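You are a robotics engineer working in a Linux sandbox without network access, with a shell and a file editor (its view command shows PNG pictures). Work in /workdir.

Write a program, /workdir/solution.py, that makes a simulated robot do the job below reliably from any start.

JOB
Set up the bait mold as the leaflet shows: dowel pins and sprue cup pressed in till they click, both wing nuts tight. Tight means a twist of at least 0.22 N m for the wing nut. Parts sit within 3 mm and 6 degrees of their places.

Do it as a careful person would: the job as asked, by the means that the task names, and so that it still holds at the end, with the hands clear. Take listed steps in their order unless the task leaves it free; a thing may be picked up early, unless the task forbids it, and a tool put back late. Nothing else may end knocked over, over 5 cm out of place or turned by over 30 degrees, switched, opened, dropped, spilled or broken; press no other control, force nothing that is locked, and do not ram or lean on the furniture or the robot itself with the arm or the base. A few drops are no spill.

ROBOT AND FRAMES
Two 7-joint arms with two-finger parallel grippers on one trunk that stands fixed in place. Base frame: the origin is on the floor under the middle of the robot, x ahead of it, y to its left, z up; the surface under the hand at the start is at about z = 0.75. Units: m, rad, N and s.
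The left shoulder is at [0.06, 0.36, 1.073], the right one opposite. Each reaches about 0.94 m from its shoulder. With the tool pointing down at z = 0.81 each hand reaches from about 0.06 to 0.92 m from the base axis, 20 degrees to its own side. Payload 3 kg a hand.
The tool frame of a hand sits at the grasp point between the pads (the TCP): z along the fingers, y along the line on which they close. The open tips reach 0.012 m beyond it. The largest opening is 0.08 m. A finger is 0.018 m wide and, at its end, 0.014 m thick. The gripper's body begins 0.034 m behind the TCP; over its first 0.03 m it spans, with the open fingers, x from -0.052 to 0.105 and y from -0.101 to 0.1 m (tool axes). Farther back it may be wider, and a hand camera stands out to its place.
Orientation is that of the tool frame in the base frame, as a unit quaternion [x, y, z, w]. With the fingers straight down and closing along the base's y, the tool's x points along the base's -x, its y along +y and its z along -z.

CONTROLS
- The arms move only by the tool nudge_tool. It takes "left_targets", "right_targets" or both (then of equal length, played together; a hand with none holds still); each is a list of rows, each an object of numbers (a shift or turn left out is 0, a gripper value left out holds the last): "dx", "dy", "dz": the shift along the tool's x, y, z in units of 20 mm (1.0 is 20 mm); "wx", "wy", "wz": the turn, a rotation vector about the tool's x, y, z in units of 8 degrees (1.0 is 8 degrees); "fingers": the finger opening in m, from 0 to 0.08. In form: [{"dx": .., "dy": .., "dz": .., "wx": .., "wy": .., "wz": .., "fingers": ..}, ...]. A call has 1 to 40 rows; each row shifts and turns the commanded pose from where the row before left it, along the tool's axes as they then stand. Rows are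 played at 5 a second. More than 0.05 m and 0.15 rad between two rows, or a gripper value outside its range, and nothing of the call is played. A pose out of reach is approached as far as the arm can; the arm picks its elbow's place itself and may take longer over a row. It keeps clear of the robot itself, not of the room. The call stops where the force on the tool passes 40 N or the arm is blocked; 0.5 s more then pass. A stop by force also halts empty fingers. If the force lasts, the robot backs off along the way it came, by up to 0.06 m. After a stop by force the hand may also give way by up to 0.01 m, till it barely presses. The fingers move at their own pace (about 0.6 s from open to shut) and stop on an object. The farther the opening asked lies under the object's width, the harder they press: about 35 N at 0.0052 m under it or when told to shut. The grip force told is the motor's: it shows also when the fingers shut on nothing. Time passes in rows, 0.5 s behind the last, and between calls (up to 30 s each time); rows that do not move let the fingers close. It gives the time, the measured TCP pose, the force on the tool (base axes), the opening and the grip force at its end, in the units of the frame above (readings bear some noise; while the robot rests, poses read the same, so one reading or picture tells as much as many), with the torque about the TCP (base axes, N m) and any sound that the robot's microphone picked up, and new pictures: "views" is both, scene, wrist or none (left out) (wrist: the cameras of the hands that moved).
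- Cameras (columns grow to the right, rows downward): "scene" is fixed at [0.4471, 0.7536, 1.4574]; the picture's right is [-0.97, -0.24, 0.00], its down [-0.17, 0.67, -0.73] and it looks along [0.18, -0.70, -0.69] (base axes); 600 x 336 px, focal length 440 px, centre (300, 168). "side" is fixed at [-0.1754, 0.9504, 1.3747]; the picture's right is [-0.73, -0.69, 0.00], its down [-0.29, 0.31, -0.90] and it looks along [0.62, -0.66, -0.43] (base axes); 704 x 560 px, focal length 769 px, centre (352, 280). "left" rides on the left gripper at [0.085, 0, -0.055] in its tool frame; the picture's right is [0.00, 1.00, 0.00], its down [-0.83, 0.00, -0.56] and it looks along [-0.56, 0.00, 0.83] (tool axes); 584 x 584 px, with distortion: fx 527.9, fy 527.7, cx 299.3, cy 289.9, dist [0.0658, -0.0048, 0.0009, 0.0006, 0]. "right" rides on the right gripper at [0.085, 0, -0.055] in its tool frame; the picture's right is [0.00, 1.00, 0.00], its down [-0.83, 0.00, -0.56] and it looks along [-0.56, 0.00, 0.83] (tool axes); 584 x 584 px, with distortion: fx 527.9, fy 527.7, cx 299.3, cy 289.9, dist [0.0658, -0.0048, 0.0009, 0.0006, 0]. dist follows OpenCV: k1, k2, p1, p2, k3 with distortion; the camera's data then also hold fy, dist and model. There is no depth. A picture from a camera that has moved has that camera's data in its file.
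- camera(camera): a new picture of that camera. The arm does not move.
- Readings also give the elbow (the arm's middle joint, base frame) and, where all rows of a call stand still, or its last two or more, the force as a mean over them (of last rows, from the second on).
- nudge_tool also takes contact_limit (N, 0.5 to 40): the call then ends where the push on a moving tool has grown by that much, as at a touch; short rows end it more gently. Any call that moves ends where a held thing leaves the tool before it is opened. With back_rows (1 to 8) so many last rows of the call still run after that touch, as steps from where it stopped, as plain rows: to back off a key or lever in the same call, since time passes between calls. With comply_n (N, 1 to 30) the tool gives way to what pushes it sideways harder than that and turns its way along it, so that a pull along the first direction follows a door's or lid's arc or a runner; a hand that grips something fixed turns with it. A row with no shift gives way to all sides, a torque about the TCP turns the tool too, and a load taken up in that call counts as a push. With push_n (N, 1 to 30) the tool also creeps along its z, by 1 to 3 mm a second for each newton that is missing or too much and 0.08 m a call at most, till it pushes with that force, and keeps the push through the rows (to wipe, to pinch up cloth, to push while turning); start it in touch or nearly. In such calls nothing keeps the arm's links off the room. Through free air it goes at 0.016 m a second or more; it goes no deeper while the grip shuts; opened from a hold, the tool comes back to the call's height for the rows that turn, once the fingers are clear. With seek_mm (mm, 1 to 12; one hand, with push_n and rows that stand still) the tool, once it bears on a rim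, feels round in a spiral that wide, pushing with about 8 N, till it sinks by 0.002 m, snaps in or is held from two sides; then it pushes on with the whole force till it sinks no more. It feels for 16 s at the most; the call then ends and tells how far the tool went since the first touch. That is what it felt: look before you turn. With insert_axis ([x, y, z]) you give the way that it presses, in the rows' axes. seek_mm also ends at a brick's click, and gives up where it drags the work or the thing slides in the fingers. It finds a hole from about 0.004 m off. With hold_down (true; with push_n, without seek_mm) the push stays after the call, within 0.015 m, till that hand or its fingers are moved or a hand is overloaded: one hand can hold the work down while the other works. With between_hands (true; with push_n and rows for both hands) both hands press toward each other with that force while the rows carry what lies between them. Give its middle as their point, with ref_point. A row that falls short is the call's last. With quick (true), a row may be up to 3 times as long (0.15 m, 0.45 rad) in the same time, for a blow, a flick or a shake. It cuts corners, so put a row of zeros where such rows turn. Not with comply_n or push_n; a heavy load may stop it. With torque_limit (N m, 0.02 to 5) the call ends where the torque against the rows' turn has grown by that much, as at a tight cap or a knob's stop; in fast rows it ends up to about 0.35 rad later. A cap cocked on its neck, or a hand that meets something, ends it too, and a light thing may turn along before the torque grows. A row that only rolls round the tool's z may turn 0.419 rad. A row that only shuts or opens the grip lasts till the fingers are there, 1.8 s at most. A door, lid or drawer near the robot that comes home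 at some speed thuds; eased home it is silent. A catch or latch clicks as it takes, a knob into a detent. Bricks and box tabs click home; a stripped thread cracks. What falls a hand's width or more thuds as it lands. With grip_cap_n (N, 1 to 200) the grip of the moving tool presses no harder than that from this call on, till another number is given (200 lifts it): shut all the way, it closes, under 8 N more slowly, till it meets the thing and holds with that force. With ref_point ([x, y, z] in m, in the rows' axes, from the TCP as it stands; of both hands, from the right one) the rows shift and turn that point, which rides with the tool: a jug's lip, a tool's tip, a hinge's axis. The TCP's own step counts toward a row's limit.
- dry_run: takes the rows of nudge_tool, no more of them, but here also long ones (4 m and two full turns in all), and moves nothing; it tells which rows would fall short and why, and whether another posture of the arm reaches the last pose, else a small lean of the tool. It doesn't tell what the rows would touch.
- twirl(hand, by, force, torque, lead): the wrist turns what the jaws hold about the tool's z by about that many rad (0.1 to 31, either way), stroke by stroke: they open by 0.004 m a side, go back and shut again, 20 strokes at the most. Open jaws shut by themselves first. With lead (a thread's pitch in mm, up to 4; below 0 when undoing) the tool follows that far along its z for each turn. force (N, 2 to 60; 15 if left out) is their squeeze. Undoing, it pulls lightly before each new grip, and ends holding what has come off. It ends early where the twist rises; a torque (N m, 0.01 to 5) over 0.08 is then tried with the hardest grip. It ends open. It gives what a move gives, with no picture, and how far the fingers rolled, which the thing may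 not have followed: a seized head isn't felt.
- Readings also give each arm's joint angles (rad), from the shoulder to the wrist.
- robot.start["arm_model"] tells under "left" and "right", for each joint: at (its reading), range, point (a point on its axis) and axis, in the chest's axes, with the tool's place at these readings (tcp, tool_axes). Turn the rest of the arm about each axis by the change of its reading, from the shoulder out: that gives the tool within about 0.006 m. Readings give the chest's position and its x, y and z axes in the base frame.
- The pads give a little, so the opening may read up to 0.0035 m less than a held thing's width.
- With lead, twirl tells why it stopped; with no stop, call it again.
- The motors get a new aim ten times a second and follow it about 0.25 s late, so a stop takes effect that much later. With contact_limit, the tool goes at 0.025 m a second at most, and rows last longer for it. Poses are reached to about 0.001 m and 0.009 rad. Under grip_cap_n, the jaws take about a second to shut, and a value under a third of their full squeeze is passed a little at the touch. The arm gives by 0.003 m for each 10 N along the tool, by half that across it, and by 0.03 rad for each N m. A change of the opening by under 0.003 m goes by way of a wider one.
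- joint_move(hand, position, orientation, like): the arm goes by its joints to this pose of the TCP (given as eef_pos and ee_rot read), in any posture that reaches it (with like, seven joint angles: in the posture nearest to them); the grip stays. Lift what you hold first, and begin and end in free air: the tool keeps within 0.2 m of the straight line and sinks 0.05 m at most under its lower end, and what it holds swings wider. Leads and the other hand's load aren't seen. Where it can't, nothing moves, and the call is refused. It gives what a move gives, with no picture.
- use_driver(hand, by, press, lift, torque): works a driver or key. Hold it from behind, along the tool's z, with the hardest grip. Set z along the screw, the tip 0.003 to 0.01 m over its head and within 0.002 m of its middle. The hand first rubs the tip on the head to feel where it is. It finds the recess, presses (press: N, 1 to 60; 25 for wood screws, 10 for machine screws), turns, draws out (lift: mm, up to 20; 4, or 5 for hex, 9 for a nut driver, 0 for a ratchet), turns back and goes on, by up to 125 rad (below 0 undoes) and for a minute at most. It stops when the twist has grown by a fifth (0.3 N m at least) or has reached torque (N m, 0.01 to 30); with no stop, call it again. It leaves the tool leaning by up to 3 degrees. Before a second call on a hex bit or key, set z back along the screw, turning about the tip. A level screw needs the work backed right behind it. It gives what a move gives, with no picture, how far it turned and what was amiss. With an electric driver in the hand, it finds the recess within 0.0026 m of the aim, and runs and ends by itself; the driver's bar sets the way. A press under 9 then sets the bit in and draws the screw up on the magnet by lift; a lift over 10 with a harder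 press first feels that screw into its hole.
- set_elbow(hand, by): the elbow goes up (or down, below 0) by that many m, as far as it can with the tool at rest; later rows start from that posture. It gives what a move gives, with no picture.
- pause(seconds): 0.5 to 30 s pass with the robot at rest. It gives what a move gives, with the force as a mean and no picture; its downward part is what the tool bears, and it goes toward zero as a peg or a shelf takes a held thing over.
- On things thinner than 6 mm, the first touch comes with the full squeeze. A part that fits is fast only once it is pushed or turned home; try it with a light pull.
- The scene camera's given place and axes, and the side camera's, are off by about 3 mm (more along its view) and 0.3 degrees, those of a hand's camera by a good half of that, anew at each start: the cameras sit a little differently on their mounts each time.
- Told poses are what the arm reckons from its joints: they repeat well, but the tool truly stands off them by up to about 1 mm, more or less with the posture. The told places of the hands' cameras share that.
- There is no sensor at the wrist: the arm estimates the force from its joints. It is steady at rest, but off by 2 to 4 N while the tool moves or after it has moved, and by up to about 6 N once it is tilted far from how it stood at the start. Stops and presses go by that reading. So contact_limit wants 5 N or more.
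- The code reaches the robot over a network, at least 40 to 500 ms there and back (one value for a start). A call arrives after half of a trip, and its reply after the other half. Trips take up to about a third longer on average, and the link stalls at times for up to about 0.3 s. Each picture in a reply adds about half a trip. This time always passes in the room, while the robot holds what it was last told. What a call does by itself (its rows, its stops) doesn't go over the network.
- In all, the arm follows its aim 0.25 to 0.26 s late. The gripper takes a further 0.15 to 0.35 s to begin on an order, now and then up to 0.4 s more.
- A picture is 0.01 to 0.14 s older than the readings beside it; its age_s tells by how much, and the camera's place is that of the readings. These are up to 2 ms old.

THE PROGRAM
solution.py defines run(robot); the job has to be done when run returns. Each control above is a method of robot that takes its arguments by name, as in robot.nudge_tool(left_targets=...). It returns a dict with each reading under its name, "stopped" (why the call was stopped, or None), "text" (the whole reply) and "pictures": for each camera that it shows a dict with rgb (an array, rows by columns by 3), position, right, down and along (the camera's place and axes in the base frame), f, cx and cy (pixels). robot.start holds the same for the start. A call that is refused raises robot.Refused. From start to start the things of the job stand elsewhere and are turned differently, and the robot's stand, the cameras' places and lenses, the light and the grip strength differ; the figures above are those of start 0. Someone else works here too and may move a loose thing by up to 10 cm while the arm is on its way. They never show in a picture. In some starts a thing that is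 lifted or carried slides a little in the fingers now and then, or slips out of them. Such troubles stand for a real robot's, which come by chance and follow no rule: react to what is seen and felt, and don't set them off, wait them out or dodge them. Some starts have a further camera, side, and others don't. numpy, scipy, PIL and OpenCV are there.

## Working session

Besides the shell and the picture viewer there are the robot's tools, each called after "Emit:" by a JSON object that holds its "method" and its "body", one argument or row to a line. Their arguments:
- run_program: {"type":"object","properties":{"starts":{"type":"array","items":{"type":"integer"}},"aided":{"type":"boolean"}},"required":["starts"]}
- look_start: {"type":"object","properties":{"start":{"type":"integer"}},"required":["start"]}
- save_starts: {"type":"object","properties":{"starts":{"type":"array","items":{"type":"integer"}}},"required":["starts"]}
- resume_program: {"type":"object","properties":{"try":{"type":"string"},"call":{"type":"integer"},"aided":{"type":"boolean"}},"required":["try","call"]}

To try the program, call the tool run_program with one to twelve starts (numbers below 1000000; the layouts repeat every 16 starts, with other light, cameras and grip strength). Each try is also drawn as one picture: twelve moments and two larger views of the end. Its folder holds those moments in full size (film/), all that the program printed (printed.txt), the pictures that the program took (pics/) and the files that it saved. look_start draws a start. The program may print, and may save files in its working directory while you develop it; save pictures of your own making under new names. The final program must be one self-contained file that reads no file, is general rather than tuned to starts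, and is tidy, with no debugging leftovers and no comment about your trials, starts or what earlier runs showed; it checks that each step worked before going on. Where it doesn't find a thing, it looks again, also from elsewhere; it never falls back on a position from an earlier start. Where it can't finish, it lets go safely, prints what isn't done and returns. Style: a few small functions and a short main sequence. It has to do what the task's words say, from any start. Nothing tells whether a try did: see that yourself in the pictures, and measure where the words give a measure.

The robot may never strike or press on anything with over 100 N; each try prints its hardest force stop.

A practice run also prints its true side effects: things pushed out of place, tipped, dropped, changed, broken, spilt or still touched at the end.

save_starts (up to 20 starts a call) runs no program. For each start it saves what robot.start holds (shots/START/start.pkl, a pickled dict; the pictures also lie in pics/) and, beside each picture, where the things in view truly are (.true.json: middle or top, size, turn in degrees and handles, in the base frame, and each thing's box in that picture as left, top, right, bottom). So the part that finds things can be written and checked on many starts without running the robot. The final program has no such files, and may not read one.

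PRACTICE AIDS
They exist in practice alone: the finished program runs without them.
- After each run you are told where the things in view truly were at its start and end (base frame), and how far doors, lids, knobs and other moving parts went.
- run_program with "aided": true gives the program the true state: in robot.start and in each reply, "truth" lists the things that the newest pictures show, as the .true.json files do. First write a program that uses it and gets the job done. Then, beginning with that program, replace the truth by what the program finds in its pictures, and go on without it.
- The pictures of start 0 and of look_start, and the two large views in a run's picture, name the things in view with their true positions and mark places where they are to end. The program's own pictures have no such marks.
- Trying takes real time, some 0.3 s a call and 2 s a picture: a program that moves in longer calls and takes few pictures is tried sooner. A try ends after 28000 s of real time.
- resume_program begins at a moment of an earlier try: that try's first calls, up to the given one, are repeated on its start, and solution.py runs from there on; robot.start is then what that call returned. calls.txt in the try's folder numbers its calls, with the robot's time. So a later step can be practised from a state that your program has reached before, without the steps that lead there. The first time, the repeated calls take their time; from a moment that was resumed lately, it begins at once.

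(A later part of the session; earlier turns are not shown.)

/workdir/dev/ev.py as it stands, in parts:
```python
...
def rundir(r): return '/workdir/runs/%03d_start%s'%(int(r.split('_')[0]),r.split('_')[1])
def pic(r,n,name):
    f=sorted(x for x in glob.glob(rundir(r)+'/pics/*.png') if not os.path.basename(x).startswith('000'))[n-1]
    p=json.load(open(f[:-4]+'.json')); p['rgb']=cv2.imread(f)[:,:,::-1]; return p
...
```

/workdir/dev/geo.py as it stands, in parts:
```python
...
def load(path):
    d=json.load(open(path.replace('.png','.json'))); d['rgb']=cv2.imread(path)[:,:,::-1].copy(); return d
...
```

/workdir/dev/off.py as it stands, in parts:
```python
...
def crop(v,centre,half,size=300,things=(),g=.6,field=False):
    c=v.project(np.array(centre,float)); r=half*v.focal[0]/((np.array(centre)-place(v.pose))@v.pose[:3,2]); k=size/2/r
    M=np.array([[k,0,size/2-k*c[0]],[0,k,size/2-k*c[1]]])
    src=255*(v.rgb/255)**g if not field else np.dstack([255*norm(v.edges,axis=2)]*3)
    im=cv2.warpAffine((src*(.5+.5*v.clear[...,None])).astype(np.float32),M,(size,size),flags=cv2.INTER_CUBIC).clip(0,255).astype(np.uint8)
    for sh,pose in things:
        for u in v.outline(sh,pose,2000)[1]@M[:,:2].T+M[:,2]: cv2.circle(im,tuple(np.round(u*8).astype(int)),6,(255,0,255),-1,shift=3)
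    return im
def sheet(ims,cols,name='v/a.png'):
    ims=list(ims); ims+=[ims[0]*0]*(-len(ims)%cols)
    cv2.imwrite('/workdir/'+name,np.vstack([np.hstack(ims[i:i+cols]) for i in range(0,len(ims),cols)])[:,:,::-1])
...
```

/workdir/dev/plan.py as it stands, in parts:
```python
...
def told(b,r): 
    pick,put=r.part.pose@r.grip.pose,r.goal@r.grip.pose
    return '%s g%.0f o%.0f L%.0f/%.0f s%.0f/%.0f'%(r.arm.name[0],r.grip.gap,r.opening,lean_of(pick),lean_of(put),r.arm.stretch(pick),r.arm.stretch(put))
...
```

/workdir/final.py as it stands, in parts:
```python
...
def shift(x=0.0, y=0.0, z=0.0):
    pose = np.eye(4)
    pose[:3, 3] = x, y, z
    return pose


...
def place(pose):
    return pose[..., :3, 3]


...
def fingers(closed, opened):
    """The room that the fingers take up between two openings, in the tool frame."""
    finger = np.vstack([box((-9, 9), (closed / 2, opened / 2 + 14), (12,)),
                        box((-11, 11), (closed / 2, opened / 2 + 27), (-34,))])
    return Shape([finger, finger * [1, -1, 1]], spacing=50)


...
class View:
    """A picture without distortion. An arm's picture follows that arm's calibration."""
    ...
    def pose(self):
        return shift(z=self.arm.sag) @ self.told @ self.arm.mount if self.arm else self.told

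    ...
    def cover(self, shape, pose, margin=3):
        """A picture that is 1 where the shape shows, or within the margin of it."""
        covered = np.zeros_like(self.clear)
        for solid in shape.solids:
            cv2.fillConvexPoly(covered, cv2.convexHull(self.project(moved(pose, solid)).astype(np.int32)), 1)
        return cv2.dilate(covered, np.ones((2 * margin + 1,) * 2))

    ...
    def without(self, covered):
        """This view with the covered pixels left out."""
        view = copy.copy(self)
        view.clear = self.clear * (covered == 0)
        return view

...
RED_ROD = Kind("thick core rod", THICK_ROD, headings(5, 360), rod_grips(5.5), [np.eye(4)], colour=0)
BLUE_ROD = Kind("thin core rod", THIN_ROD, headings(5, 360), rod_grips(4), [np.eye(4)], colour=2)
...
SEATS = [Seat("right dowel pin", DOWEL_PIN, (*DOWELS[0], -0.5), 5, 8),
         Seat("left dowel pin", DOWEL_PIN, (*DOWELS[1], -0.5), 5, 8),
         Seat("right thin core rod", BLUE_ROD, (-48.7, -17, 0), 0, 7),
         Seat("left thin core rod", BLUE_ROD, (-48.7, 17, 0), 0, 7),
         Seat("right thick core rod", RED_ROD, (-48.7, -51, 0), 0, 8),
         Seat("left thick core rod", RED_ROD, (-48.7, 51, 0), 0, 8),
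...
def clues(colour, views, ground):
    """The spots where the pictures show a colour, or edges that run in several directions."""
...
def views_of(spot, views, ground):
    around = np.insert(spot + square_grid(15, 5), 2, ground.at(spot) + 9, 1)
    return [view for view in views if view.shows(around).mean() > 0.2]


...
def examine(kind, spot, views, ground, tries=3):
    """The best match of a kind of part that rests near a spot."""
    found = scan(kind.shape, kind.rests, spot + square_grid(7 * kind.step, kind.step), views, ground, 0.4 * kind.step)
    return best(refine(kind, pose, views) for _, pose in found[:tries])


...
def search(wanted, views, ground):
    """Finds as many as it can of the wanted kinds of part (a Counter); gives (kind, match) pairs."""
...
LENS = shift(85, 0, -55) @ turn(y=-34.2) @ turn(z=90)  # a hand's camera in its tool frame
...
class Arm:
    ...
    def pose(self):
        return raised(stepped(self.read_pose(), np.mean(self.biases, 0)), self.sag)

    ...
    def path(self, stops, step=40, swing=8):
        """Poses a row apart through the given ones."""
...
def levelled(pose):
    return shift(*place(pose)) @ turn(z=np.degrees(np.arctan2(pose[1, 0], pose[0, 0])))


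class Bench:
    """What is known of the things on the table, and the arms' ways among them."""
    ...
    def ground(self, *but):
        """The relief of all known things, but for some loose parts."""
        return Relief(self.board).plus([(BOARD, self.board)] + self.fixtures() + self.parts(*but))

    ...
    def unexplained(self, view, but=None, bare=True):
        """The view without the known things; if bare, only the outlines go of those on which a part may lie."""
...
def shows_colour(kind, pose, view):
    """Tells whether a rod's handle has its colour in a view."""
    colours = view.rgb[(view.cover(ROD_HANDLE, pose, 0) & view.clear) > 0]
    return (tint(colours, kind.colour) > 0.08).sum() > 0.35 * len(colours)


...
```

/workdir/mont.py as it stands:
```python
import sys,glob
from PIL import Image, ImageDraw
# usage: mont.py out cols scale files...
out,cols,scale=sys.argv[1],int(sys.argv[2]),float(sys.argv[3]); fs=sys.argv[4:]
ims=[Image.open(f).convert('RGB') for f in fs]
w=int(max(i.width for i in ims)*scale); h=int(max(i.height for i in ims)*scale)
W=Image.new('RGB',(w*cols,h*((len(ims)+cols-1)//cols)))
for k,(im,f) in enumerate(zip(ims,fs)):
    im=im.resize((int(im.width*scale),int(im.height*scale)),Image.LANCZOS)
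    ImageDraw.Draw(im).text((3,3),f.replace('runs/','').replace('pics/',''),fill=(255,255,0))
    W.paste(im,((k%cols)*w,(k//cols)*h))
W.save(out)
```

```bash
cd /workdir; sed -n '71,90p;91,135p;262,356p' runs/029_start114/log.txt | cut -c1-235
```

```text
 362.0 c119  ===== right thin core rod
 372.8 c121  second_thoughts thin core rod 1v e22 m136/0.58 [609.6 194.5 776.4] t1 y0 d[ 0.8 -0.6  0.   0.   0.6  0. ] vs re rod [ 1.  -1.5  0. ] t0 
 378.0 c122  second_thoughts thin core rod 2v e23 m301/0.59 [609.2 194.6 776.3] t0 y-0 d[ 0.4 -0.5 -0.  -0.1 -0.1 -0. ] vs re rod [ 0.6 -1.5  0.4] t0 
 378.0 c124  choose thin core rod -> left gap 14 open 23 pick lean 5 head 180; put lean 5 head 180 goal [589.8  33.1 787. ] t0 y-0 
 378.0 c124  in_the_way sprue cup [566.5  63.2 760.4] t0 y-2 
 386.2 c125  second_thoughts sprue cup 1v e24 m243/0.78 [566.1  62.7 760.5] t1 y0 d[-0.4 -0.5  0.2 -0.2 -0.6  0. ] vs ue cup [-0.  -1.2  0.5] t0 
 391.1 c126  second_thoughts sprue cup 2v e25 m454/0.75 [566.3  62.6 760.5] t1 y-0 d[-0.2 -0.7  0.2 -0.4 -0.5 -0.5] vs ue cup [ 0.2 -1.3  0.5] t0 
 391.1 c128  choose sprue cup -> left gap 22 open 40 pick lean 1 head -30; put lean 0 head -60 goal [724.7 184.5 760.4] t0 y-30 
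 398.1 c129  refine e26 m233/0.67 [566.4  62.8 760.5] t1 y-0 d[ 0.1  0.2  0.  -0.1 -0.1  0. ] vs ue cup [ 0.3 -1.1  0.5] t0
 404.9 c133      l {'contact_limit': 6} z790.7 F [1.0, -0.3, 0.3] Tz 0.07 gap 0.04  
 406.9 c134      l {'contact_limit': 6} z786.0 F [1.6, -1.3, -0.4] Tz 0.15 gap 0.04  
 410.4 c136  pick_up gap 21.7 
 418.4 c138      l {'contact_limit': 5} z786.1 F [-0.1, 0.0, -0.3] Tz 0.08 gap 0.0217  stopped in row 17 (left hand): the force on the tool changed by as muc
 425.7 c141  second_thoughts thin core rod 1v e27 m148/0.61 [609.1 194.6 776.3] t1 y0 d[-0.2  0.  -0.1 -0.  -0.6  5. ] vs re rod [ 0.5 -1.4  0.6] t0 
 431.0 c142  second_thoughts thin core rod 2v e28 m345/0.62 [608.8 194.5 776.3] t1 y0 d[-0.4 -0.  -0.  -0.1 -0.7  0.1] vs re rod [ 0.2 -1.4  0.7] t0 
 431.0 c144  choose thin core rod -> left gap 14 open 23 pick lean 1 head -180; put lean 0 head 180 goal [589.8  33.1 787. ] t0 y-0 
 438.6 c145  refine e29 m109/0.54 [608.4 194.5 776.3] t1 y0 d[-0.4  0.  -0.  -0.  -0.2 -0.1] vs re rod [-0.2 -1.4  0.8] t0
 449.0 c152      l {'contact_limit': 6} z785.4 F [2.4, 0.1, 0.9] Tz 0.1 gap 0.0229  
 451.0 c153      l {'contact_limit': 6} z781.5 F [2.1, 1.3, 0.0] Tz 0.04 gap 0.0229  
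 454.3 c155  pick_up gap 13.6 
 456.8 c156  DROP thin core rod [589.5  33.9 829.6] t0 y-0
 460.3 c158  TROUBLE the thin core rod slipped out of the fingers (test)
 463.4 c160  ===== right thin core rod
 481.4 c163  search 
        thin core rod m26/0.65 [588.   20.2 793.5] t1 y12 
 481.4 c163  search  
 486.3 c164  second_thoughts thin core rod 1v e30 m154/0.61 [588.9  20.2 793.1] t2 y11 d[ 1.   0.1 -0.1 -0.3  1.7  1.1] vs re rod [ 2.8 -1.1  0.2] t90 
 491.5 c165  second_thoughts thin core rod 2v e31 m268/0.55 [588.1  19.4 793.3] t4 y12 d[ 0.2 -0.7  0.1 -0.8  3.5 -3. ] vs re rod [ 1.8 -1.5 -0.5] t90 
 491.5 c165  FORCED DRAG
 491.5 c165  plan_to_drag thin core rod [588.1  19.4 793.3] t4 y12 tool [612.9  24.9 812.1] t180 y90 way [-21.7  12.5   0. ] (5s)
 507.2 c169      l {'contact_limit': 6} z812.0 F [1.9, 0.3, -0.5] Tz 0.12 gap 0.0  stopped in row 15 (left hand): the force on the tool changed by as muc
 510.0 c170      l {'push_n': 6} z802.7 F [1.3, 0.4, 2.4] Tz 0.03 gap 0.0  
 527.4 c174  search  
 527.4 c174  search  
 533.5 c175  second_thoughts thin core rod 1v e32 m180/0.73 [609.6 326.8 776.3] t2 y0 d[ 0.8  0.1 -0.1  0.   1.7  0. ] vs re rod [ 1.  -1.2 -0.6] t0 
 538.9 c176  second_thoughts thin core rod 2v e33 m370/0.70 [609.2 326.6 776.3] t0 y0 d[ 0.4 -0.1 -0.1 -0.1 -0.4  0. ] vs re rod [ 0.6 -1.4  0.5] t0 
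 538.9 c178  choose thin core rod -> left gap 14 open 23 pick lean 0 head -180; put lean 0 head 180 goal [589.8  33.1 787. ] t0 y-0 
 546.5 c179  refine e34 m98/0.57 [608.8 326.7 776.3] t1 y0 d[-0.4  0.1 -0.  -0.  -0.2  0.1] vs re rod [ 0.2 -1.3  0.6] t0
 558.4 c187      l {'contact_limit': 6} z785.1 F [0.8, 0.9, 1.3] Tz 0.09 gap 0.0229  
 560.2 c188      l {'contact_limit': 6} z781.4 F [0.1, 1.2, 1.1] Tz 0.08 gap 0.0229  
 563.7 c190  pick_up gap 13.6 
 568.0 c191  measure_mold e35 m771/0.86 [638.2  48.8 787. ] t0 y0 d[-0.3 -1.3  0.  -0.1  0.   0. ] vs t mold [-2.8 -1.2  4.5] t0 
 568.0 c191  measure_load e36 m198/0.46 [589.5  32.5 808.6] t0 y-0 d[-0.1 -0.  -0.3 -0.  -0.1 -0.1] vs re rod [-0.1 -1.7  0.8] t0 held [2.7 0.  7. ] steady m198/0.46 slid m198/0.46 
 576.8 c198  line_up level 792.5 off [ 0.3  0.  -0.   0.3 -0.1 -0.1] 
 578.6 c199      l {'contact_limit': 7} z803.4 F [1.1, 0.4, 0.5] Tz -0.06 gap 0.0136  stopped in row 5 (left hand): the force on the tool changed by as much
 588.8 c200      l {'push_n': 9, 'seek_mm': 3, 'insert_axis': [0.002, -0.004, 1.0]} z797.9 F [0.8, 1.3, 2.3] Tz 0.04 gap 0.0136  stopped in row 10 (left hand): it sank and bears again, or is held fro
 590.5 c201      l {'contact_limit': 7} z797.8 F [0.2, 1.9, 2.1] Tz 0.06 gap 0.0136  stopped in row 4 (left hand): the force on the tool changed by as much
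 594.4 c203  measure_mold e37 m816/0.88 [638.3  48.6 787. ] t0 y0 d[ 0.1 -0.1  0.  -0.1 -0.  -0. ] vs t mold [-2.7 -1.4  4.5] t0 
 594.4 c203  measure_load e38 m188/0.46 [589.9  31.5 810.3] t3 y0 d[ 0.2 -0.1  0.8  0.  -2.8 -0.1] vs re rod [ 0.2 -1.4  0.8] t3 held [2.9 0.2 6.2] steady m188/0.46 slid m121/0.36 
 598.6 c206  line_up level 791.8 off [-0.3 -0.1 -0.4  0.1  0.   0. ] 
 600.5 c207      l {'contact_limit': 7} z802.3 F [0.6, 0.2, 0.8] Tz -0.02 gap 0.0136  stopped in row 5 (left hand): the force on the tool changed by as much
 617.9 c208      l {'push_n': 9, 'seek_mm': 3, 'insert_axis': [0.05, -0.0, 0.999]} z798.4 F [-1.4, 0.4, 8.1] Tz -0.05 gap 0.0136  
 619.6 c209      l {'contact_limit': 7} z798.5 F [0.4, -0.5, 3.0] Tz -0.03 gap 0.0136  stopped in row 4 (left hand): the force on the tool changed by as much
 623.4 c211  measure_mold e39 m768/0.85 [638.5  48.8 786.9] t0 y0 d[ 0.2  0.2 -0.1 -0.1  0.   0. ] vs t mold [-2.5 -1.2  4.4] t0 
 623.4 c211  measure_load e40 m274/0.59 [590.1  32.  811.1] t10 y-0 d[-0.8  0.2  1.3  0.2 -0.6  0. ] vs re rod [ 1.  -1.1  1.3] t9 held [ 3.1 -0.   4.3] steady m30/0.25 slid m274/0.59 
 632.5 c218  line_up level 790.3 off [ 0.1 -0.1  0.1  0.   0.   0. ] 
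 634.4 c219      l {'contact_limit': 7} z801.6 F [-0.1, 1.0, -0.3] Tz 0.09 gap 0.0136  stopped in row 4 (left hand): the force on the tool changed by as much
 651.9 c220      l {'push_n': 9, 'seek_mm': 3, 'insert_axis': [0.232, -0.004, 0.973]} z799.5 F [-0.8, 0.6, 9.7] Tz 0.01 gap 0.0136  
 654.4 c221      l {'contact_limit': 7} z795.6 F [0.6, -0.1, 2.2] Tz 0.13 gap 0.0136  stopped in row 7 (left hand): the force on the tool changed by as much
 655.7 c222  TROUBLE the right thin core rod does not go in
 665.6 c225      l {'contact_limit': 5} z778.5 F [0.8, 0.3, 1.9] Tz 0.08 gap 0.0136  stopped in row 16 (left hand): the force on the tool changed by as muc
 668.9 c227  ===== right thin core rod
 675.9 c228  second_thoughts thin core rod 1v e41 m160/0.65 [610.  326.9 776.4] t0 y0 d[-0.8 -0.8  0.   0.   0.3  0. ] vs re rod [ 0.4 -1.1  0.2] t0 
 681.2 c229  second_thoughts thin core rod 2v e42 m367/0.68 [609.6 326.9 776.4] t0 y0 d[-1.2 -0.9  0.  -0.1 -0.3  0. ] vs re rod [-0.  -1.1  0.5] t0 
 681.2 c231  choose thin core rod -> left gap 14 open 23 pick lean 0 head -180; put lean 0 head -180 goal [589.8  31.8 786.9] t0 y0 
1284.8 c456      l {'contact_limit': 6} z787.0 F [2.8, 0.9, -1.3] Tz 0.03 gap 0.0226  
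1286.7 c457      l {'contact_limit': 6} z782.7 F [1.2, 1.3, -0.8] Tz 0.0 gap 0.0226  
1290.3 c459  pick_up gap 13.6 
1293.3 c460  DROP thick core rod [561.6  19.  827.3] t0 y-0
1296.5 c462  TROUBLE the thick core rod slipped out of the fingers (test)
1299.7 c464  ===== right thick core rod
1317.6 c467  search  
1317.6 c467  search  
1323.0 c468  second_thoughts thick core rod 1v e92 m146/0.60 [610.7 282.9 777.8] t0 y-0 d[ 1.2  0.2  0.2 -0.  -0.1 -0.1] vs re rod [ 1.1 -1.1  0.9] t0 
1328.0 c469  second_thoughts thick core rod 2v e93 m387/0.66 [609.7 282.8 777.8] t1 y0 d[ 0.3 -2.3  0.1  0.  -1.3  5.2] vs re rod [ 0.1 -1.1  1.5] t0 
1328.0 c469  FORCED DRAG
1328.0 c469  plan_to_drag thick core rod [609.7 282.8 777.8] t1 y0 tool [634.4 283.2 798.5] t180 y120 way [-25.   0.   0.] 
1348.0 c478      l {'contact_limit': 6} z797.8 F [1.2, 1.3, 0.3] Tz 0.05 gap 0.0  stopped in row 18 (left hand): the force on the tool changed by as muc
1350.8 c479      l {'push_n': 6} z795.9 F [4.9, 2.0, 3.1] Tz -0.02 gap 0.0  
1367.4 c483  search 
        thick core rod m328/0.65 [609.8 282.6 777.7] t1 y-0 
1367.4 c483  search  
1372.2 c484  second_thoughts thick core rod 1v e94 m152/0.66 [610.4 282.8 777.6] t1 y0 d[ 0.6  0.1 -0.   0.   1.4  0. ] vs re rod [ 0.8 -1.2 -0.1] t0 
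1377.2 c485  second_thoughts thick core rod 2v e95 m332/0.65 [609.8 282.7 777.7] t0 y-0 d[ 0.   0.   0.  -0.  -0.2 -0. ] vs re rod [ 0.2 -1.3  0.8] t0 
1377.2 c487  choose thick core rod -> left gap 14 open 23 pick lean 0 head 180; put lean 0 head -180 goal [595.7  -1.3 786.6] t0 y0 
1384.3 c488  refine e96 m196/0.60 [609.5 282.4 777.7] t0 y0 d[-0.3 -0.3 -0.  -0.  -0.1  0.1] vs re rod [-0.1 -1.6  0.8] t0
1396.0 c496      l {'contact_limit': 6} z786.7 F [0.3, 1.4, -1.2] Tz 0.07 gap 0.0229  
1397.9 c497      l {'contact_limit': 6} z782.6 F [0.3, 1.4, -0.3] Tz 0.07 gap 0.0229  
1401.3 c499  pick_up gap 13.6 
1405.5 c500  measure_mold e97 m545/0.72 [644.   48.9 786.5] t0 y0 d[-0.3 -0.9 -0.  -0.  -0.1 -0. ] vs t mold [-3.  -1.1  4. ] t0 
1405.5 c500  measure_load e98 m86/0.32 [594.7  -2.1 810.6] t0 y0 d[-0.2 -0.3 -0.6  0.   0.2  0. ] vs re rod [-0.9 -1.  -0.4] t0 held [1.9 0.3 7.1] steady m86/0.32 slid m81/0.31 
1414.2 c507  line_up level 792.1 off [ 0.5  0.3 -1.9 -0.2  0.3  0.3] 
1416.0 c508      l {'contact_limit': 7} z807.1 F [1.8, 0.3, 3.7] Tz -0.04 gap 0.0136  stopped in row 4 (left hand): the force on the tool changed by as much
1421.5 c509      l {'push_n': 9, 'seek_mm': 3, 'insert_axis': [-0.006, 0.004, 1.0]} z806.8 F [0.3, 0.3, 1.3] Tz 0.0 gap 0.0136  stopped in row 10 (left hand): the force on the tool passed its limit 
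1423.2 c510      l {'contact_limit': 7} z806.8 F [1.1, 0.7, -0.8] Tz -0.06 gap 0.0136  stopped in row 4 (left hand): the force on the tool changed by as much
1426.8 c512  measure_mold e99 m600/0.74 [644.4  48.8 786.8] t0 y0 d[ 0.4 -0.1  0.3  0.  -0.  -0. ] vs t mold [-2.6 -1.2  4.3] t0 
1426.8 c512  measure_load e100 m50/0.28 [595.2  -2.4 810.1] t0 y0 d[ 0.1  0.2 -0.2  0.   0.   0.2] vs re rod [-0.4 -1.2  0.2] t0 held [1.9 0.1 7.2] steady m50/0.28 slid m70/0.30 
1435.5 c519  line_up level 792.5 off [-0.1  0.3 -2.1  0.1 -0.2  0.1] 
1437.3 c520      l {'contact_limit': 7} z807.5 F [0.7, 1.9, 5.4] Tz 0.07 gap 0.0136  stopped in row 4 (left hand): the force on the tool changed by as much
1454.5 c521      l {'push_n': 9, 'seek_mm': 3, 'insert_axis': [-0.0, -0.01, 1.0]} z807.1 F [0.0, 0.6, 5.8] Tz 0.1 gap 0.0136  
1456.3 c522      l {'contact_limit': 7} z807.1 F [0.4, 0.7, 0.3] Tz -0.03 gap 0.0136  stopped in row 4 (left hand): the force on the tool changed by as much
1460.0 c524  measure_mold e101 m626/0.76 [644.5  48.9 787.1] t0 y0 d[ 0.1  0.1  0.2  0.  -0.1  0.1] vs t mold [-3.5 -1.1  4.6] t0 
1460.0 c524  measure_load e102 m80/0.31 [595.4  -1.4 811.1] t1 y-0 d[0.7 0.  0.7 0.  0.  0.1] vs re rod [-0.2 -1.5  0.9] t1 held [2.6 0.1 6.5] steady m80/0.31 slid m85/0.31 
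1468.6 c531  line_up level 792.1 off [ 0.2  0.4 -2.1 -0.  -0.3  0. ] 
1470.4 c532      l {'contact_limit': 7} z806.6 F [0.2, 0.6, 1.4] Tz -0.03 gap 0.0136  stopped in row 4 (left hand): the force on the tool changed by as much
1476.3 c533      l {'push_n': 9, 'seek_mm': 3, 'insert_axis': [0.002, -0.004, 1.0]} z806.2 F [0.2, -0.3, 2.4] Tz 0.06 gap 0.0136  stopped in row 10 (left hand): the force on the tool passed its limit 
1478.0 c534      l {'contact_limit': 7} z806.2 F [0.7, 1.4, 0.9] Tz -0.05 gap 0.0136  stopped in row 3 (left hand): the force on the tool changed by as much
1479.2 c535  TROUBLE the right thick core rod does not go in
1488.8 c538      l {'contact_limit': 5} z782.6 F [1.4, 0.8, -0.2] Tz 0.11 gap 0.0136  stopped in row 15 (left hand): the force on the tool changed by as muc
1492.5 c540  ===== right thick core rod
1499.3 c541  second_thoughts thick core rod 1v e103 m162/0.61 [611.  281.8 777.8] t1 y-0 d[ 0.3 -0.3 -0.   0.  -1.2 -0.4] vs re rod [ 0.4 -1.4  1.4] t0 
1504.4 c542  second_thoughts thick core rod 2v e104 m372/0.65 [610.7 281.8 777.9] t1 y-0 d[-0.  -0.3  0.  -0.  -1.2 -0.3] vs re rod [ 0.1 -1.3  1.5] t0 
1504.4 c544  choose thick core rod -> left gap 14 open 23 pick lean 1 head 180; put lean 0 head -180 goal [595.9  -2.2 787.1] t0 y0 
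1511.5 c545  refine e105 m164/0.60 [610.9 281.7 777.9] t1 y-0 d[ 0.2 -0.1  0.  -0.  -0.2 -0.1] vs re rod [ 0.3 -1.5  1.6] t0
1523.1 c553      l {'contact_limit': 6} z786.8 F [1.8, 0.6, 0.5] Tz 0.04 gap 0.0226  
1524.9 c554      l {'contact_limit': 6} z782.7 F [1.0, 0.8, -0.3] Tz 0.06 gap 0.0226  
1528.4 c556  pick_up gap 13.6 
1532.7 c557  measure_mold e106 m521/0.70 [645.   48.6 786.6] t0 y0 d[ 0.4 -0.3 -0.5 -0.  -0.1  0. ] vs t mold [-3.  -1.4  4.1] t0 
1532.7 c557  measure_load e107 m204/0.44 [595.5  -2.7 810.4] t0 y-0 d[ 0.7  0.1  0.1  0.   0.3 -0.3] vs re rod [ 0.9 -0.9  1.5] t1 held [ 4.  -0.1  6.3] steady m204/0.44 slid m202/0.44 
1541.4 c564  line_up level 791.3 off [ 0.1  0.5 -2.1  0.2  0.  -0.1] 
1543.1 c565      l {'contact_limit': 7} z806.1 F [0.7, -0.3, 0.3] Tz -0.06 gap 0.0136  stopped in row 4 (left hand): the force on the tool changed by as much
1551.1 c566      l {'push_n': 9, 'seek_mm': 3, 'insert_axis': [-0.002, -0.004, 1.0]} z798.0 F [1.1, 0.9, 0.2] Tz -0.07 gap 0.0136  stopped in row 10 (left hand): it sank and bears again, or is held fro
1552.8 c567      l {'contact_limit': 7} z797.9 F [0.6, 1.4, -0.3] Tz -0.03 gap 0.0136  stopped in row 3 (left hand): the force on the tool changed by as much
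1556.6 c569  measure_mold e108 m619/0.76 [645.   48.6 786.9] t0 y0 d[ 0.   0.   0.4 -0.  -0.1  0. ] vs t mold [-3.  -1.4  4.4] t0 
1556.6 c569  measure_load e109 m162/0.40 [596.3  -2.7 810.8] t0 y0 d[-0.3 -0.3  0.3  0.  -0.5  0.3] vs re rod [ 0.7 -1.5  1. ] t0 held [3.7 0.1 5.9] steady m162/0.40 slid m166/0.40 
1565.2 c576  line_up level 791.4 off [ 0.   1.2 -2.3 -0.   0.  -0.2] 
1567.0 c577      l {'contact_limit': 7} z805.2 F [1.6, 0.6, -1.5] Tz -0.06 gap 0.0136  stopped in row 4 (left hand): the force on the tool changed by as much
1580.0 c578      l {'push_n': 9, 'seek_mm': 3, 'insert_axis': [-0.0, -0.006, 1.0]} z793.8 F [2.6, -0.9, 1.2] Tz 0.0 gap 0.0136  stopped in row 10 (left hand): it sank and bears again, or is held fro
1581.8 c579      l {'contact_limit': 7} z793.8 F [1.3, 0.2, 1.5] Tz 0.0 gap 0.0136  stopped in row 3 (left hand): the force on the tool changed by as much
1587.8 c582  measure_mold e110 m677/0.80 [645.   48.9 786.6] t0 y-0 d[ 0.   0.3 -0.3 -0.1  0.  -0.2] vs t mold [-3.  -1.1  4.1] t0 
1587.8 c582  check e111 m158/0.48 [596.7  66.5 786.6] t0 y0 d[ 0.4  0.5 -0.1 -0.   0.   0.2] vs re rod [ 1.1 -0.5  0.6] t120
1587.8 c582  check e112 m166/0.47 [596.5  32.3 786.7] t0 y0 d[ 0.2  0.4  0.  -0.   0.   0.2] vs re rod [ 0.9 -1.6  0.7] t90
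1587.8 c582  check e113 m40/0.28 [593.8  -3.5 786.7] t0 y-0 d[-2.4 -1.5  0.  -0.  -0.  -0.3] vs re rod [-0.8 -3.7 -4.3] t3
1587.8 c582  ===== left thick core rod
1619.8 c590  search 
        mold top m909/0.79 [780.3  49.2 767.8] t1 y-0
        sprue cup m310/0.71 [726.8 184.5 760.5] t0 y1
        wing nut m306/0.57 [549.  107.8 760.5] t0 y35
        wing nut m182/0.53 [ 678.7 -270.   750.4] t0 y27 (28s)
1619.8 c590  search  
1619.8 c590  search  
1619.8 c590  search  
1681.0 c598  search 
        mold top m136/0.54 [780.4  45.  768.7] t5 y-2
        sprue cup m284/0.69 [727.3 184.5 760.4] t0 y-5
        wing nut m219/0.56 [549.  107.5 760.4] t0 y35
        wing nut m156/0.52 [ 678.8 -270.   750.3] t0 y27 (29s)
1681.0 c598  search  
1681.0 c598  search  
1681.0 c598  search  
1741.4 c606  search 
        mold top m564/0.62 [780.1  49.  769.3] t0 y-0
        sprue cup m215/0.69 [727.5 184.9 760.6] t0 y1
        wing nut m203/0.56 [549.4 107.7 760.5] t0 y35
        wing nut m123/0.54 [ 679.4 -270.   750.4] t0 y26 (24s)
1741.4 c606  search  
1741.4 c606  search  
1741.4 c606  search  
1741.4 c606  TROUBLE no thick core rod is to be found
1741.4 c606  ===== left thick core rod
```

```bash
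cd /workdir; cat dev/find114.py; sed -n '111,125p' runs/029_start25/log.txt | cut -c1-200; python3 - <<'E'
import re
for r,rng in (('029_start114',(464,468)),('029_start114',(170,175)),('029_start25',(179,184))):
    L=open('/workdir/runs/%s/calls.txt'%r).read().split('\n')
    for l in L:
        if l and l.split()[0].isdigit() and rng[0]<=int(l.split()[0])<=rng[1]: print(r,l[:200])
E
ls runs/029_start114/pics | grep png | tr '\n' ' '; ls runs/029_start25/pics | grep png | tr '\n' ' '
```

```text
exec(open('/workdir/dev/ev.py').read().split("if __name__")[0])
r='25_114'; E=pickle.load(open(rundir(r)+'/ev.pkl','rb'))
arms={}
for e in E:
    for n,name,mount,clear,sag in e['views']: arms[name]=types.SimpleNamespace(mount=mount,name=name,sag=sag)
fs=sorted(x for x in glob.glob(rundir(r)+'/pics/*.png') if not os.path.basename(x).startswith('000'))
last=max(v[0] for e in E for v in e['views']); print(last,len(fs),[os.path.basename(f) for f in fs[last:last+14]])
b=Bench.__new__(Bench); b.mold=levelled([e for e in E if e['tag']=='mold'][-1]['pose']); b.board=b.mold.copy(); b.leaflet=[]; b.decoys=[]
b.seated={s:shift(*s.spot) for s in SEATS[:8]}
b.seated[SEATS[7]]=inv(b.mold)@[e for e in E if e['tag']=='nut'][-1]['pose']
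def V(i):
    name=fs[i][:-4].split('_')[-1]; v=View(pic(r,i+1,name),arms[name]); return v.without(v.cover(fingers(14,14),v.told@inv(LENS),6))
ims=[]
for rng in (range(last,last+3),range(last+3,last+10),range(last+10,last+17)):
  vs=[V(i) for i in rng]
  for bare in (False,True):
    b.loose=[]; t=time.time(); b.take_stock(vs,bare); print(rng,bare,[(p.kind.name,place(p.pose),tilt(p.pose[:3,2])) for p in b.loose],time.time()-t)
  for v in vs:
    if v.shows(np.array([[614,108,807.]]))[0]:
        L=b.loose; b.loose=[]; ims.append(crop(b.unexplained(v),(630,90,800),70,400,[(p.kind.shape,p.pose) for p in L])); b.loose=L
sheet(ims[:8],4)
 427.2 c175  DROP thick core rod [545.1 117.4 829.6] t1 y-0
 429.7 c177  TROUBLE the thick core rod slipped out of the fingers (test)
 432.3 c179  ===== left thick core rod
 449.2 c182  search  
 449.2 c182  search  
 449.2 c182  search  
 449.2 c182  search  
 478.3 c190  search 
        mold top m1184/0.76 [727.8  -0.2 766.8] t1 y-0
        sprue cup m333/0.67 [ 661.2 -146.5  759.1] t0 y-1
        wing nut m327/0.52 [ 581.2 -160.4  759.2] t0 y60
        wing nut m141/0.55 [ 685.2 -300.6  759.2] t0 y68 (45s)
 478.3 c190  search  
 478.3 c190  search  
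 478.3 c190  search  
029_start114 464 1299.7 s nudge_tool
029_start114 465 1306.7 s nudge_tool
029_start114 466 1311.5 s nudge_tool
029_start114 467 1317.6 s nudge_tool
029_start114 468 1323.0 s nudge_tool
029_start114 170 510.0 s nudge_tool
029_start114 171 511.8 s nudge_tool
029_start114 172 516.4 s nudge_tool
029_start114 173 521.2 s nudge_tool
029_start114 174 527.4 s nudge_tool
029_start114 175 533.5 s nudge_tool
029_start25 179 432.3 s nudge_tool
029_start25 180 439.1 s nudge_tool
029_start25 181 443.4 s nudge_tool
029_start25 182 449.2 s nudge_tool
029_start25 183 456.3 s nudge_tool
029_start25 184 459.2 s nudge_tool
000_left.png 000_right.png 000_scene.png 000_side.png 002_right.png 004_right.png 006_right.png 007_right.png 009_right.png 010_right.png 012_right.png 013_right.png 015_right.png 018_left.png 020_left.png 022_left.png 023_left.png 025_left.png 026_left.png 028_left.png 029_left.png 033_right.png 034_right.png 038_right.png 054_right.png 055_right.png 057_right.png 058_right.png 060_right.png 063_right.png 075_right.png 087_right.png 095_right.png 097_right.png 100_right.png 1012_left.png 1013_left.png 1014_left.png 1015_left.png 1017_left.png 1020_left.png 1031_left.png 1037_left.png 115_right.png 116_right.png 117_right.png 119_right.png 120_right.png 124_right.png 132_right.png 137_right.png 151_left.png 152_left.png 155_left.png 156_left.png 160_left.png 173_left.png 174_left.png 177_left.png 195_left.png 196_left.png 197_left.png 198_left.png 200_left.png 207_left.png 209_left.png 210_left.png 211_left.png 212_left.png 215_left.png 228_left.png 241_left.png 250_left.png 268_left.png 269_left.png 272_left.png 281_left.png 294_left.png 306_left.png 320_left.png 322_left.png 325_left.png 337_left.png 351_left.png 352_left.png 353_left.png 354_left.png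 356_right.png 357_right.png 358_right.png 360_right.png 361_right.png 362_right.png 363_right.png 365_right.png 368_right.png 384_right.png 385_right.png 387_right.png 388_right.png 389_right.png 390_right.png 393_right.png 405_right.png 419_right.png 420_right.png 423_right.png 436_right.png 447_right.png 448_right.png 449_right.png 452_right.png 469_right.png 470_right.png 473_right.png 481_right.png 493_right.png 494_right.png 496_left.png 497_left.png 500_left.png 517_left.png 518_left.png 520_left.png 521_left.png 522_left.png 534_left.png 535_left.png 536_left.png 537_left.png 538_left.png 541_left.png 554_left.png 566_left.png 579_left.png 596_left.png 597_left.png 600_left.png 612_left.png 625_left.png 638_left.png 639_left.png 640_left.png 641_left.png 643_right.png 644_right.png 645_right.png 647_right.png 648_right.png 649_right.png 650_right.png 651_right.png 653_left.png 654_left.png 655_left.png 656_left.png 658_left.png 659_left.png 661_right.png 662_right.png 663_right.png 664_right.png 665_right.png 666_right.png 667_right.png 668_right.png 670_left.png 671_left.png 672_left.png 673_left.png 675_left.png 676_left.png 678_right.png 679_right.png 680_right.png 681_right.png 682_right.png 683_right.png 684_right.png 685_right.png 687_left.png 688_left.png 689_left.png 690_left.png 692_left.png 695_left.png 696_left.png 709_left.png 710_left.png 711_left.png 712_left.png 713_left.png 716_left.png 717_left.png 729_left.png 740_left.png 741_left.png 742_left.png 743_left.png 746_left.png 763_left.png 764_left.png 765_left.png 766_left.png 767_left.png 775_right.png 776_right.png 777_right.png 778_right.png 779_right.png 782_right.png 788_right.png 799_right.png 868_right.png 869_right.png 870_right.png 873_right.png 889_right.png 890_right.png 891_right.png 892_right.png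 893_right.png 899_right.png 900_right.png 901_right.png 902_right.png 904_right.png 907_right.png 914_right.png 925_right.png 990_right.png 992_left.png 993_left.png 996_left.png 000_left.png 000_right.png 000_scene.png 000_side.png 002_right.png 004_right.png 005_right.png 007_right.png 008_right.png 010_right.png 011_right.png 013_right.png 014_right.png 018_left.png 019_left.png 021_left.png 022_left.png 024_left.png 025_left.png 027_left.png 028_left.png 030_left.png 032_left.png 036_left.png 044_left.png 057_left.png 066_right.png 067_right.png 071_right.png 079_right.png 091_right.png 099_left.png 100_left.png 104_left.png 115_left.png 117_left.png 118_left.png 119_left.png 121_left.png 124_left.png 134_left.png 146_left.png 147_left.png 149_left.png 152_left.png 159_left.png 171_left.png 172_left.png 173_left.png 176_left.png 189_left.png 197_left.png 198_left.png 199_left.png 203_left.png 214_left.png 216_left.png 217_left.png 218_left.png 219_left.png 220_left.png 223_right.png 224_right.png 225_right.png 226_right.png 227_right.png 229_right.png 230_right.png 231_right.png 233_left.png 234_left.png 235_left.png 236_left.png 238_left.png 239_left.png 241_right.png 242_right.png 243_right.png 244_right.png 245_right.png 247_right.png 248_right.png 249_right.png 251_left.png 252_left.png 253_left.png 254_left.png 256_left.png 257_left.png 259_right.png 260_right.png 261_right.png 262_right.png 263_right.png 265_right.png 266_right.png 267_right.png 269_left.png 270_left.png 271_left.png 272_left.png 274_left.png 280_left.png 281_left.png 282_left.png 283_left.png 285_left.png 288_left.png 289_left.png 307_left.png 308_left.png 309_left.png 311_left.png 312_left.png 315_left.png 316_left.png 326_left.png 338_left.png 339_left.png 341_right.png 342_right.png 345_right.png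 356_right.png 358_right.png 359_right.png 360_right.png 361_right.png 364_right.png 374_right.png 386_right.png 452_right.png 453_right.png 454_right.png 457_right.png 474_right.png 475_right.png 476_right.png 477_right.png 478_right.png 490_right.png 492_right.png 493_right.png 494_right.png 495_right.png 498_right.png 509_right.png 520_right.png 588_right.png 589_right.png 590_right.png 593_right.png 611_right.png 612_right.png 613_right.png 614_right.png 615_right.png 618_right.png 625_right.png 637_right.png 
```

```bash
cd /workdir; python3 - <<'E'
s=open('dev/ev.py').read()
s=s.replace("f=sorted(x for x in glob.glob(rundir(r)+'/pics/*.png') if not os.path.basename(x).startswith('000'))[n-1]","f=files(r)[n-1]")
s=s.replace("def pic(r,n,name):","def files(r): return sorted((x for x in glob.glob(rundir(r)+'/pics/*.png') if not os.path.basename(x).startswith('000')),key=lambda x:int(os.path.basename(x).split('_')[0]))\ndef pic(r,n,name):")
open('dev/ev.py','w').write(s)
E
python3 mont.py v/a.png 3 0.75 runs/029_start114/pics/{196,197,198}_left.png runs/029_start114/pics/{518,520,521}_left.png runs/029_start25/pics/{216,217,218}_left.png
```

```text
(no output)
```

View /workdir/v/a.png

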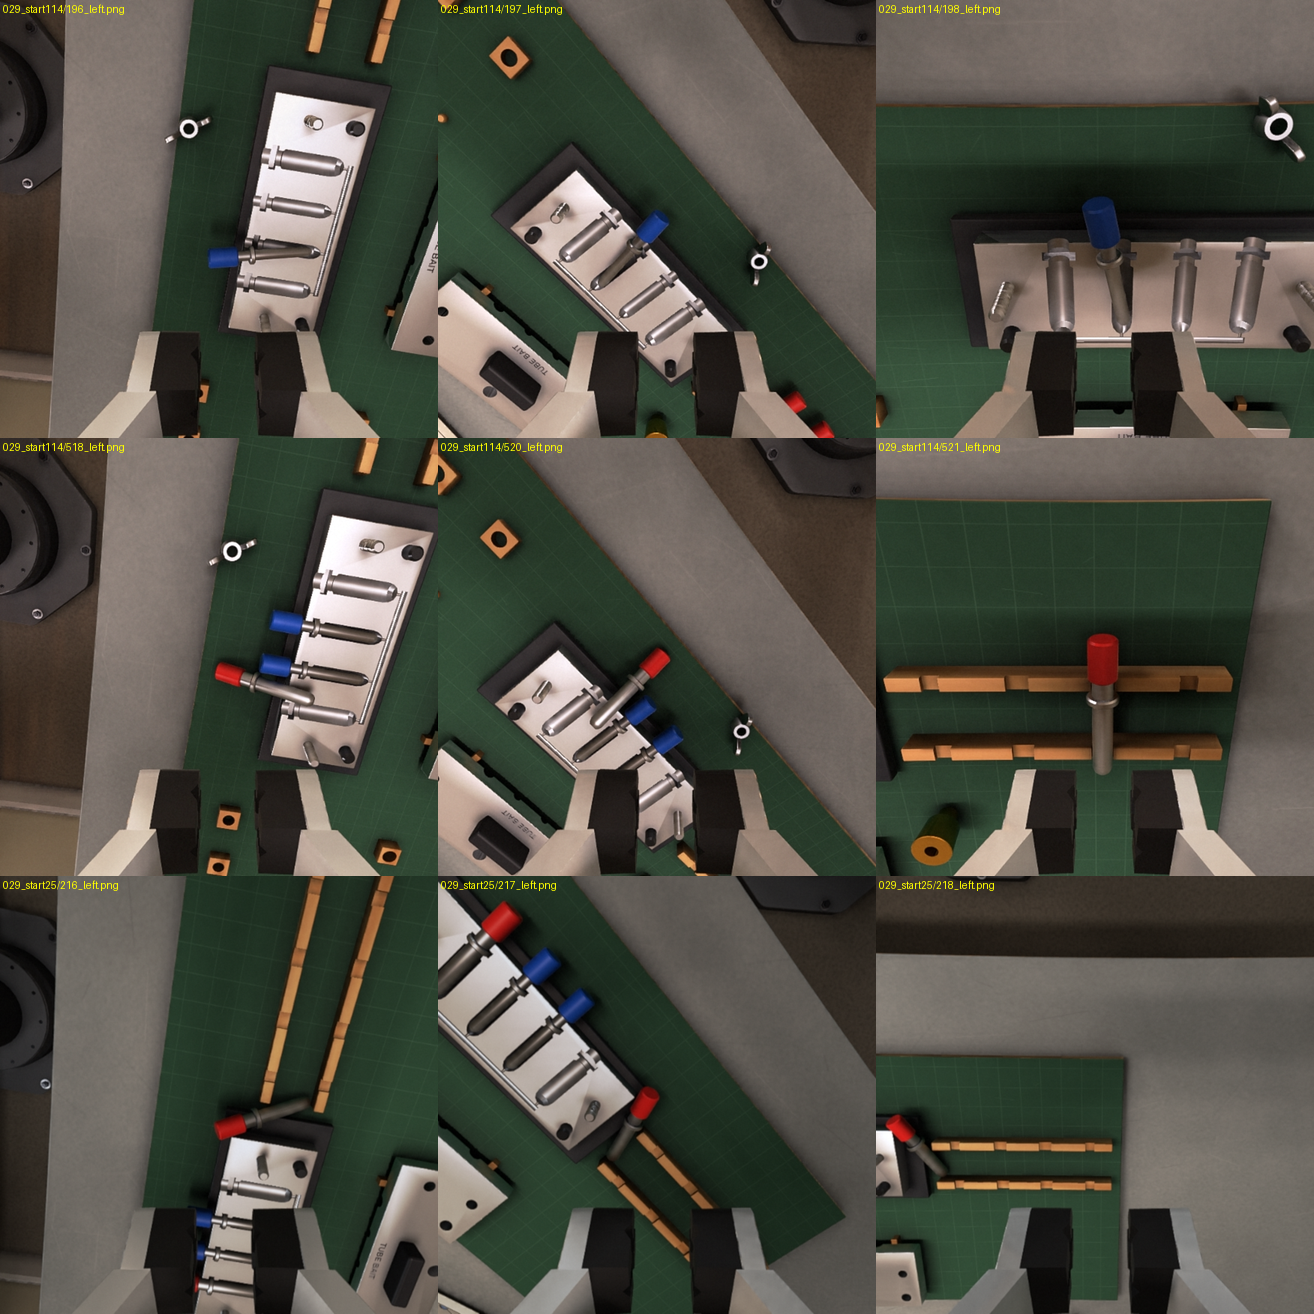

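```bash
cd /workdir; cat dev/sub.py; cat > dev/findrod.py <<'E'
exec(open('/workdir/dev/ev.py').read().split("if __name__")[0])
def case(r,nums,nseated,evn):
    E=pickle.load(open(rundir(r)+'/ev.pkl','rb')); arms={}
    for e in E:
        for n,name,mount,clear,sag in e['views']: arms[name]=types.SimpleNamespace(mount=mount,name=name,sag=sag)
    fs=files(r); idx=[i for i,f in enumerate(fs) if int(os.path.basename(f).split('_')[0]) in nums]
    b=Bench.__new__(Bench); b.mold=levelled([e for e in E if e['tag'] in('mold','cal') and e['views'][-1][0]<=idx[0]][-1]['pose']); b.board=b.mold.copy(); b.leaflet=[]; b.decoys=[]
    b.seated={s:shift(*s.spot) for s in SEATS[:nseated]}; b.loose=[]
    def V(i):
        name=fs[i][:-4].split('_')[-1]; v=View(pic(r,i+1,name),arms[name]); return v.without(v.cover(fingers(14,14),v.told@inv(LENS),6))
    return b,[V(i) for i in idx]
ims=[]
for r,nums,ns,kind in (('29_114',(195,196,197),2,BLUE_ROD),('29_114',(517,518,520),4,RED_ROD),('29_25',(214,216,217),5,RED_ROD),('29_114',(638,639,640),5,RED_ROD)):
    b,vs=case(r,nums,ns,0)
    for bare in (False,True):
        views=[b.unexplained(v,bare=bare) for v in vs]; g=b.ground(); t=time.time()
        for spot in clues(kind.colour,views,g):
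            near=views_of(spot,views,g)
            if near:
                m=examine(kind,spot,near,g); print(r,bare,spot,len(near),'m%.0f/%.2f'%m[1:],place(m.pose),m.pose[:3,0],[shows_colour(kind,m.pose,v) for v in near],'%.1fs'%(time.time()-t))
        F=search(collections.Counter({kind:2}),views,g); print('   search',[(place(m.pose),round(m.merit)) for k,m in F])
        if bare:
            F=[m for k,m in F if norm(place(m.pose)-place(b.mold))<140]
            for v in views[:3]: ims.append(crop(v,place(F[0].pose)+F[0].pose[:3,0]*25 if F else place(b.mold),70,330,[(kind.shape,m.pose) for m in F]))
sheet(ims,6)
E
python3 dev/findrod.py
```

```text
def sub(f,a,b):
    f='/workdir/dev/'+f+'.py'; s=open(f).read(); assert s.count(a)==1,(f,a[:60],s.count(a)); open(f,'w').write(s.replace(a,b))
def redo(f,name,new):
    """replace a top-level or method definition"""
    import re
    f='/workdir/dev/'+f+'.py'; s=open(f).read(); m=re.search(r'^( *)(def|class) %s\b'%name,s,re.M); assert m,(f,name)
    ind=len(m.group(1)); e=re.compile(r'\n\n+ {0,%d}\S'%ind).search(s,m.end())
    end=e.start() if e else len(s.rstrip('\n'))
    new=new.strip('\n')
    open(f,'w').write(s[:m.start()]+new+s[end:] if new else s[:m.start()].rstrip('\n')+s[end:])
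29_114 False [594.5   14.06] 3 m17/0.65 [587.99  20.14 793.51] [ 0.98  0.2  -0.01] [np.True_, np.True_, np.True_] 0.4s
   search [(array([587.99,  20.14, 793.51]), 17)]
29_114 True [592.5   14.06] 3 m194/0.48 [587.92  19.69 793.24] [ 0.98  0.2  -0.05] [np.True_, np.True_, np.True_] 0.4s
   search [(array([587.92,  19.69, 793.24]), 194)]
29_114 False [564.32  11.81] 3 m-72/0.20 [580.91  15.93 791.95] [ 0.99  0.1  -0.  ] [np.False_, np.False_, np.False_] 0.4s
29_114 False [748.32 197.81] 1 m-7/0.26 [745.77 195.48 768.5 ] [-0.38  0.92  0.  ] [np.True_] 0.5s
   search []
29_114 True [564.32  11.81] 3 m-75/0.18 [580.41   7.93 792.08] [ 0.99 -0.15  0.01] [np.False_, np.False_, np.False_] 0.4s
29_114 True [748.32 197.81] 1 m-7/0.26 [745.77 195.48 768.5 ] [-0.38  0.92  0.  ] [np.True_] 0.5s
   search []
29_25 False [546.58  94.04] 3 m-6/0.38 [549.51  98.27 775.45] [ 0.87  0.49 -0.01] [np.False_, np.True_, np.False_] 0.4s
29_25 False [558.58 112.04] 3 m-5/0.38 [549.51  98.27 775.45] [ 0.87  0.5  -0.  ] [np.False_, np.True_, np.False_] 0.6s
   search []
29_25 True [554.58 104.04] 3 m8/0.31 [549.92 105.51 774.59] [ 0.94  0.35 -0.01] [np.True_, np.True_, np.True_] 0.4s
   search []
29_114 False [536.99  12.64] 1 m-42/0.17 [551.69  -0.34 795.44] [ 0.91  0.41 -0.  ] [np.False_] 0.3s
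29_114 False [574.99 -13.36] 1 m-10/0.30 [592.52  -7.33 802.97] [0.98 0.18 0.  ] [np.True_] 0.4s
29_114 False [738.99 178.64] 2 m-35/0.17 [739.28 173.99 774.26] [ 0.1  -0.99 -0.  ] [np.True_, np.True_] 0.6s
   search []
29_114 True [536.99  12.64] 1 m-42/0.17 [551.65  -0.33 795.43] [ 0.91  0.41 -0.  ] [np.False_] 0.3s
29_114 True [574.99 -13.36] 1 m-21/0.21 [562.65   4.63 797.83] [ 0.92  0.39 -0.  ] [np.False_] 0.4s
29_114 True [738.99 178.64] 2 m-36/0.17 [739.34 174.01 774.26] [ 0.1  -0.99 -0.  ] [np.True_, np.True_] 0.6s
   search []
```

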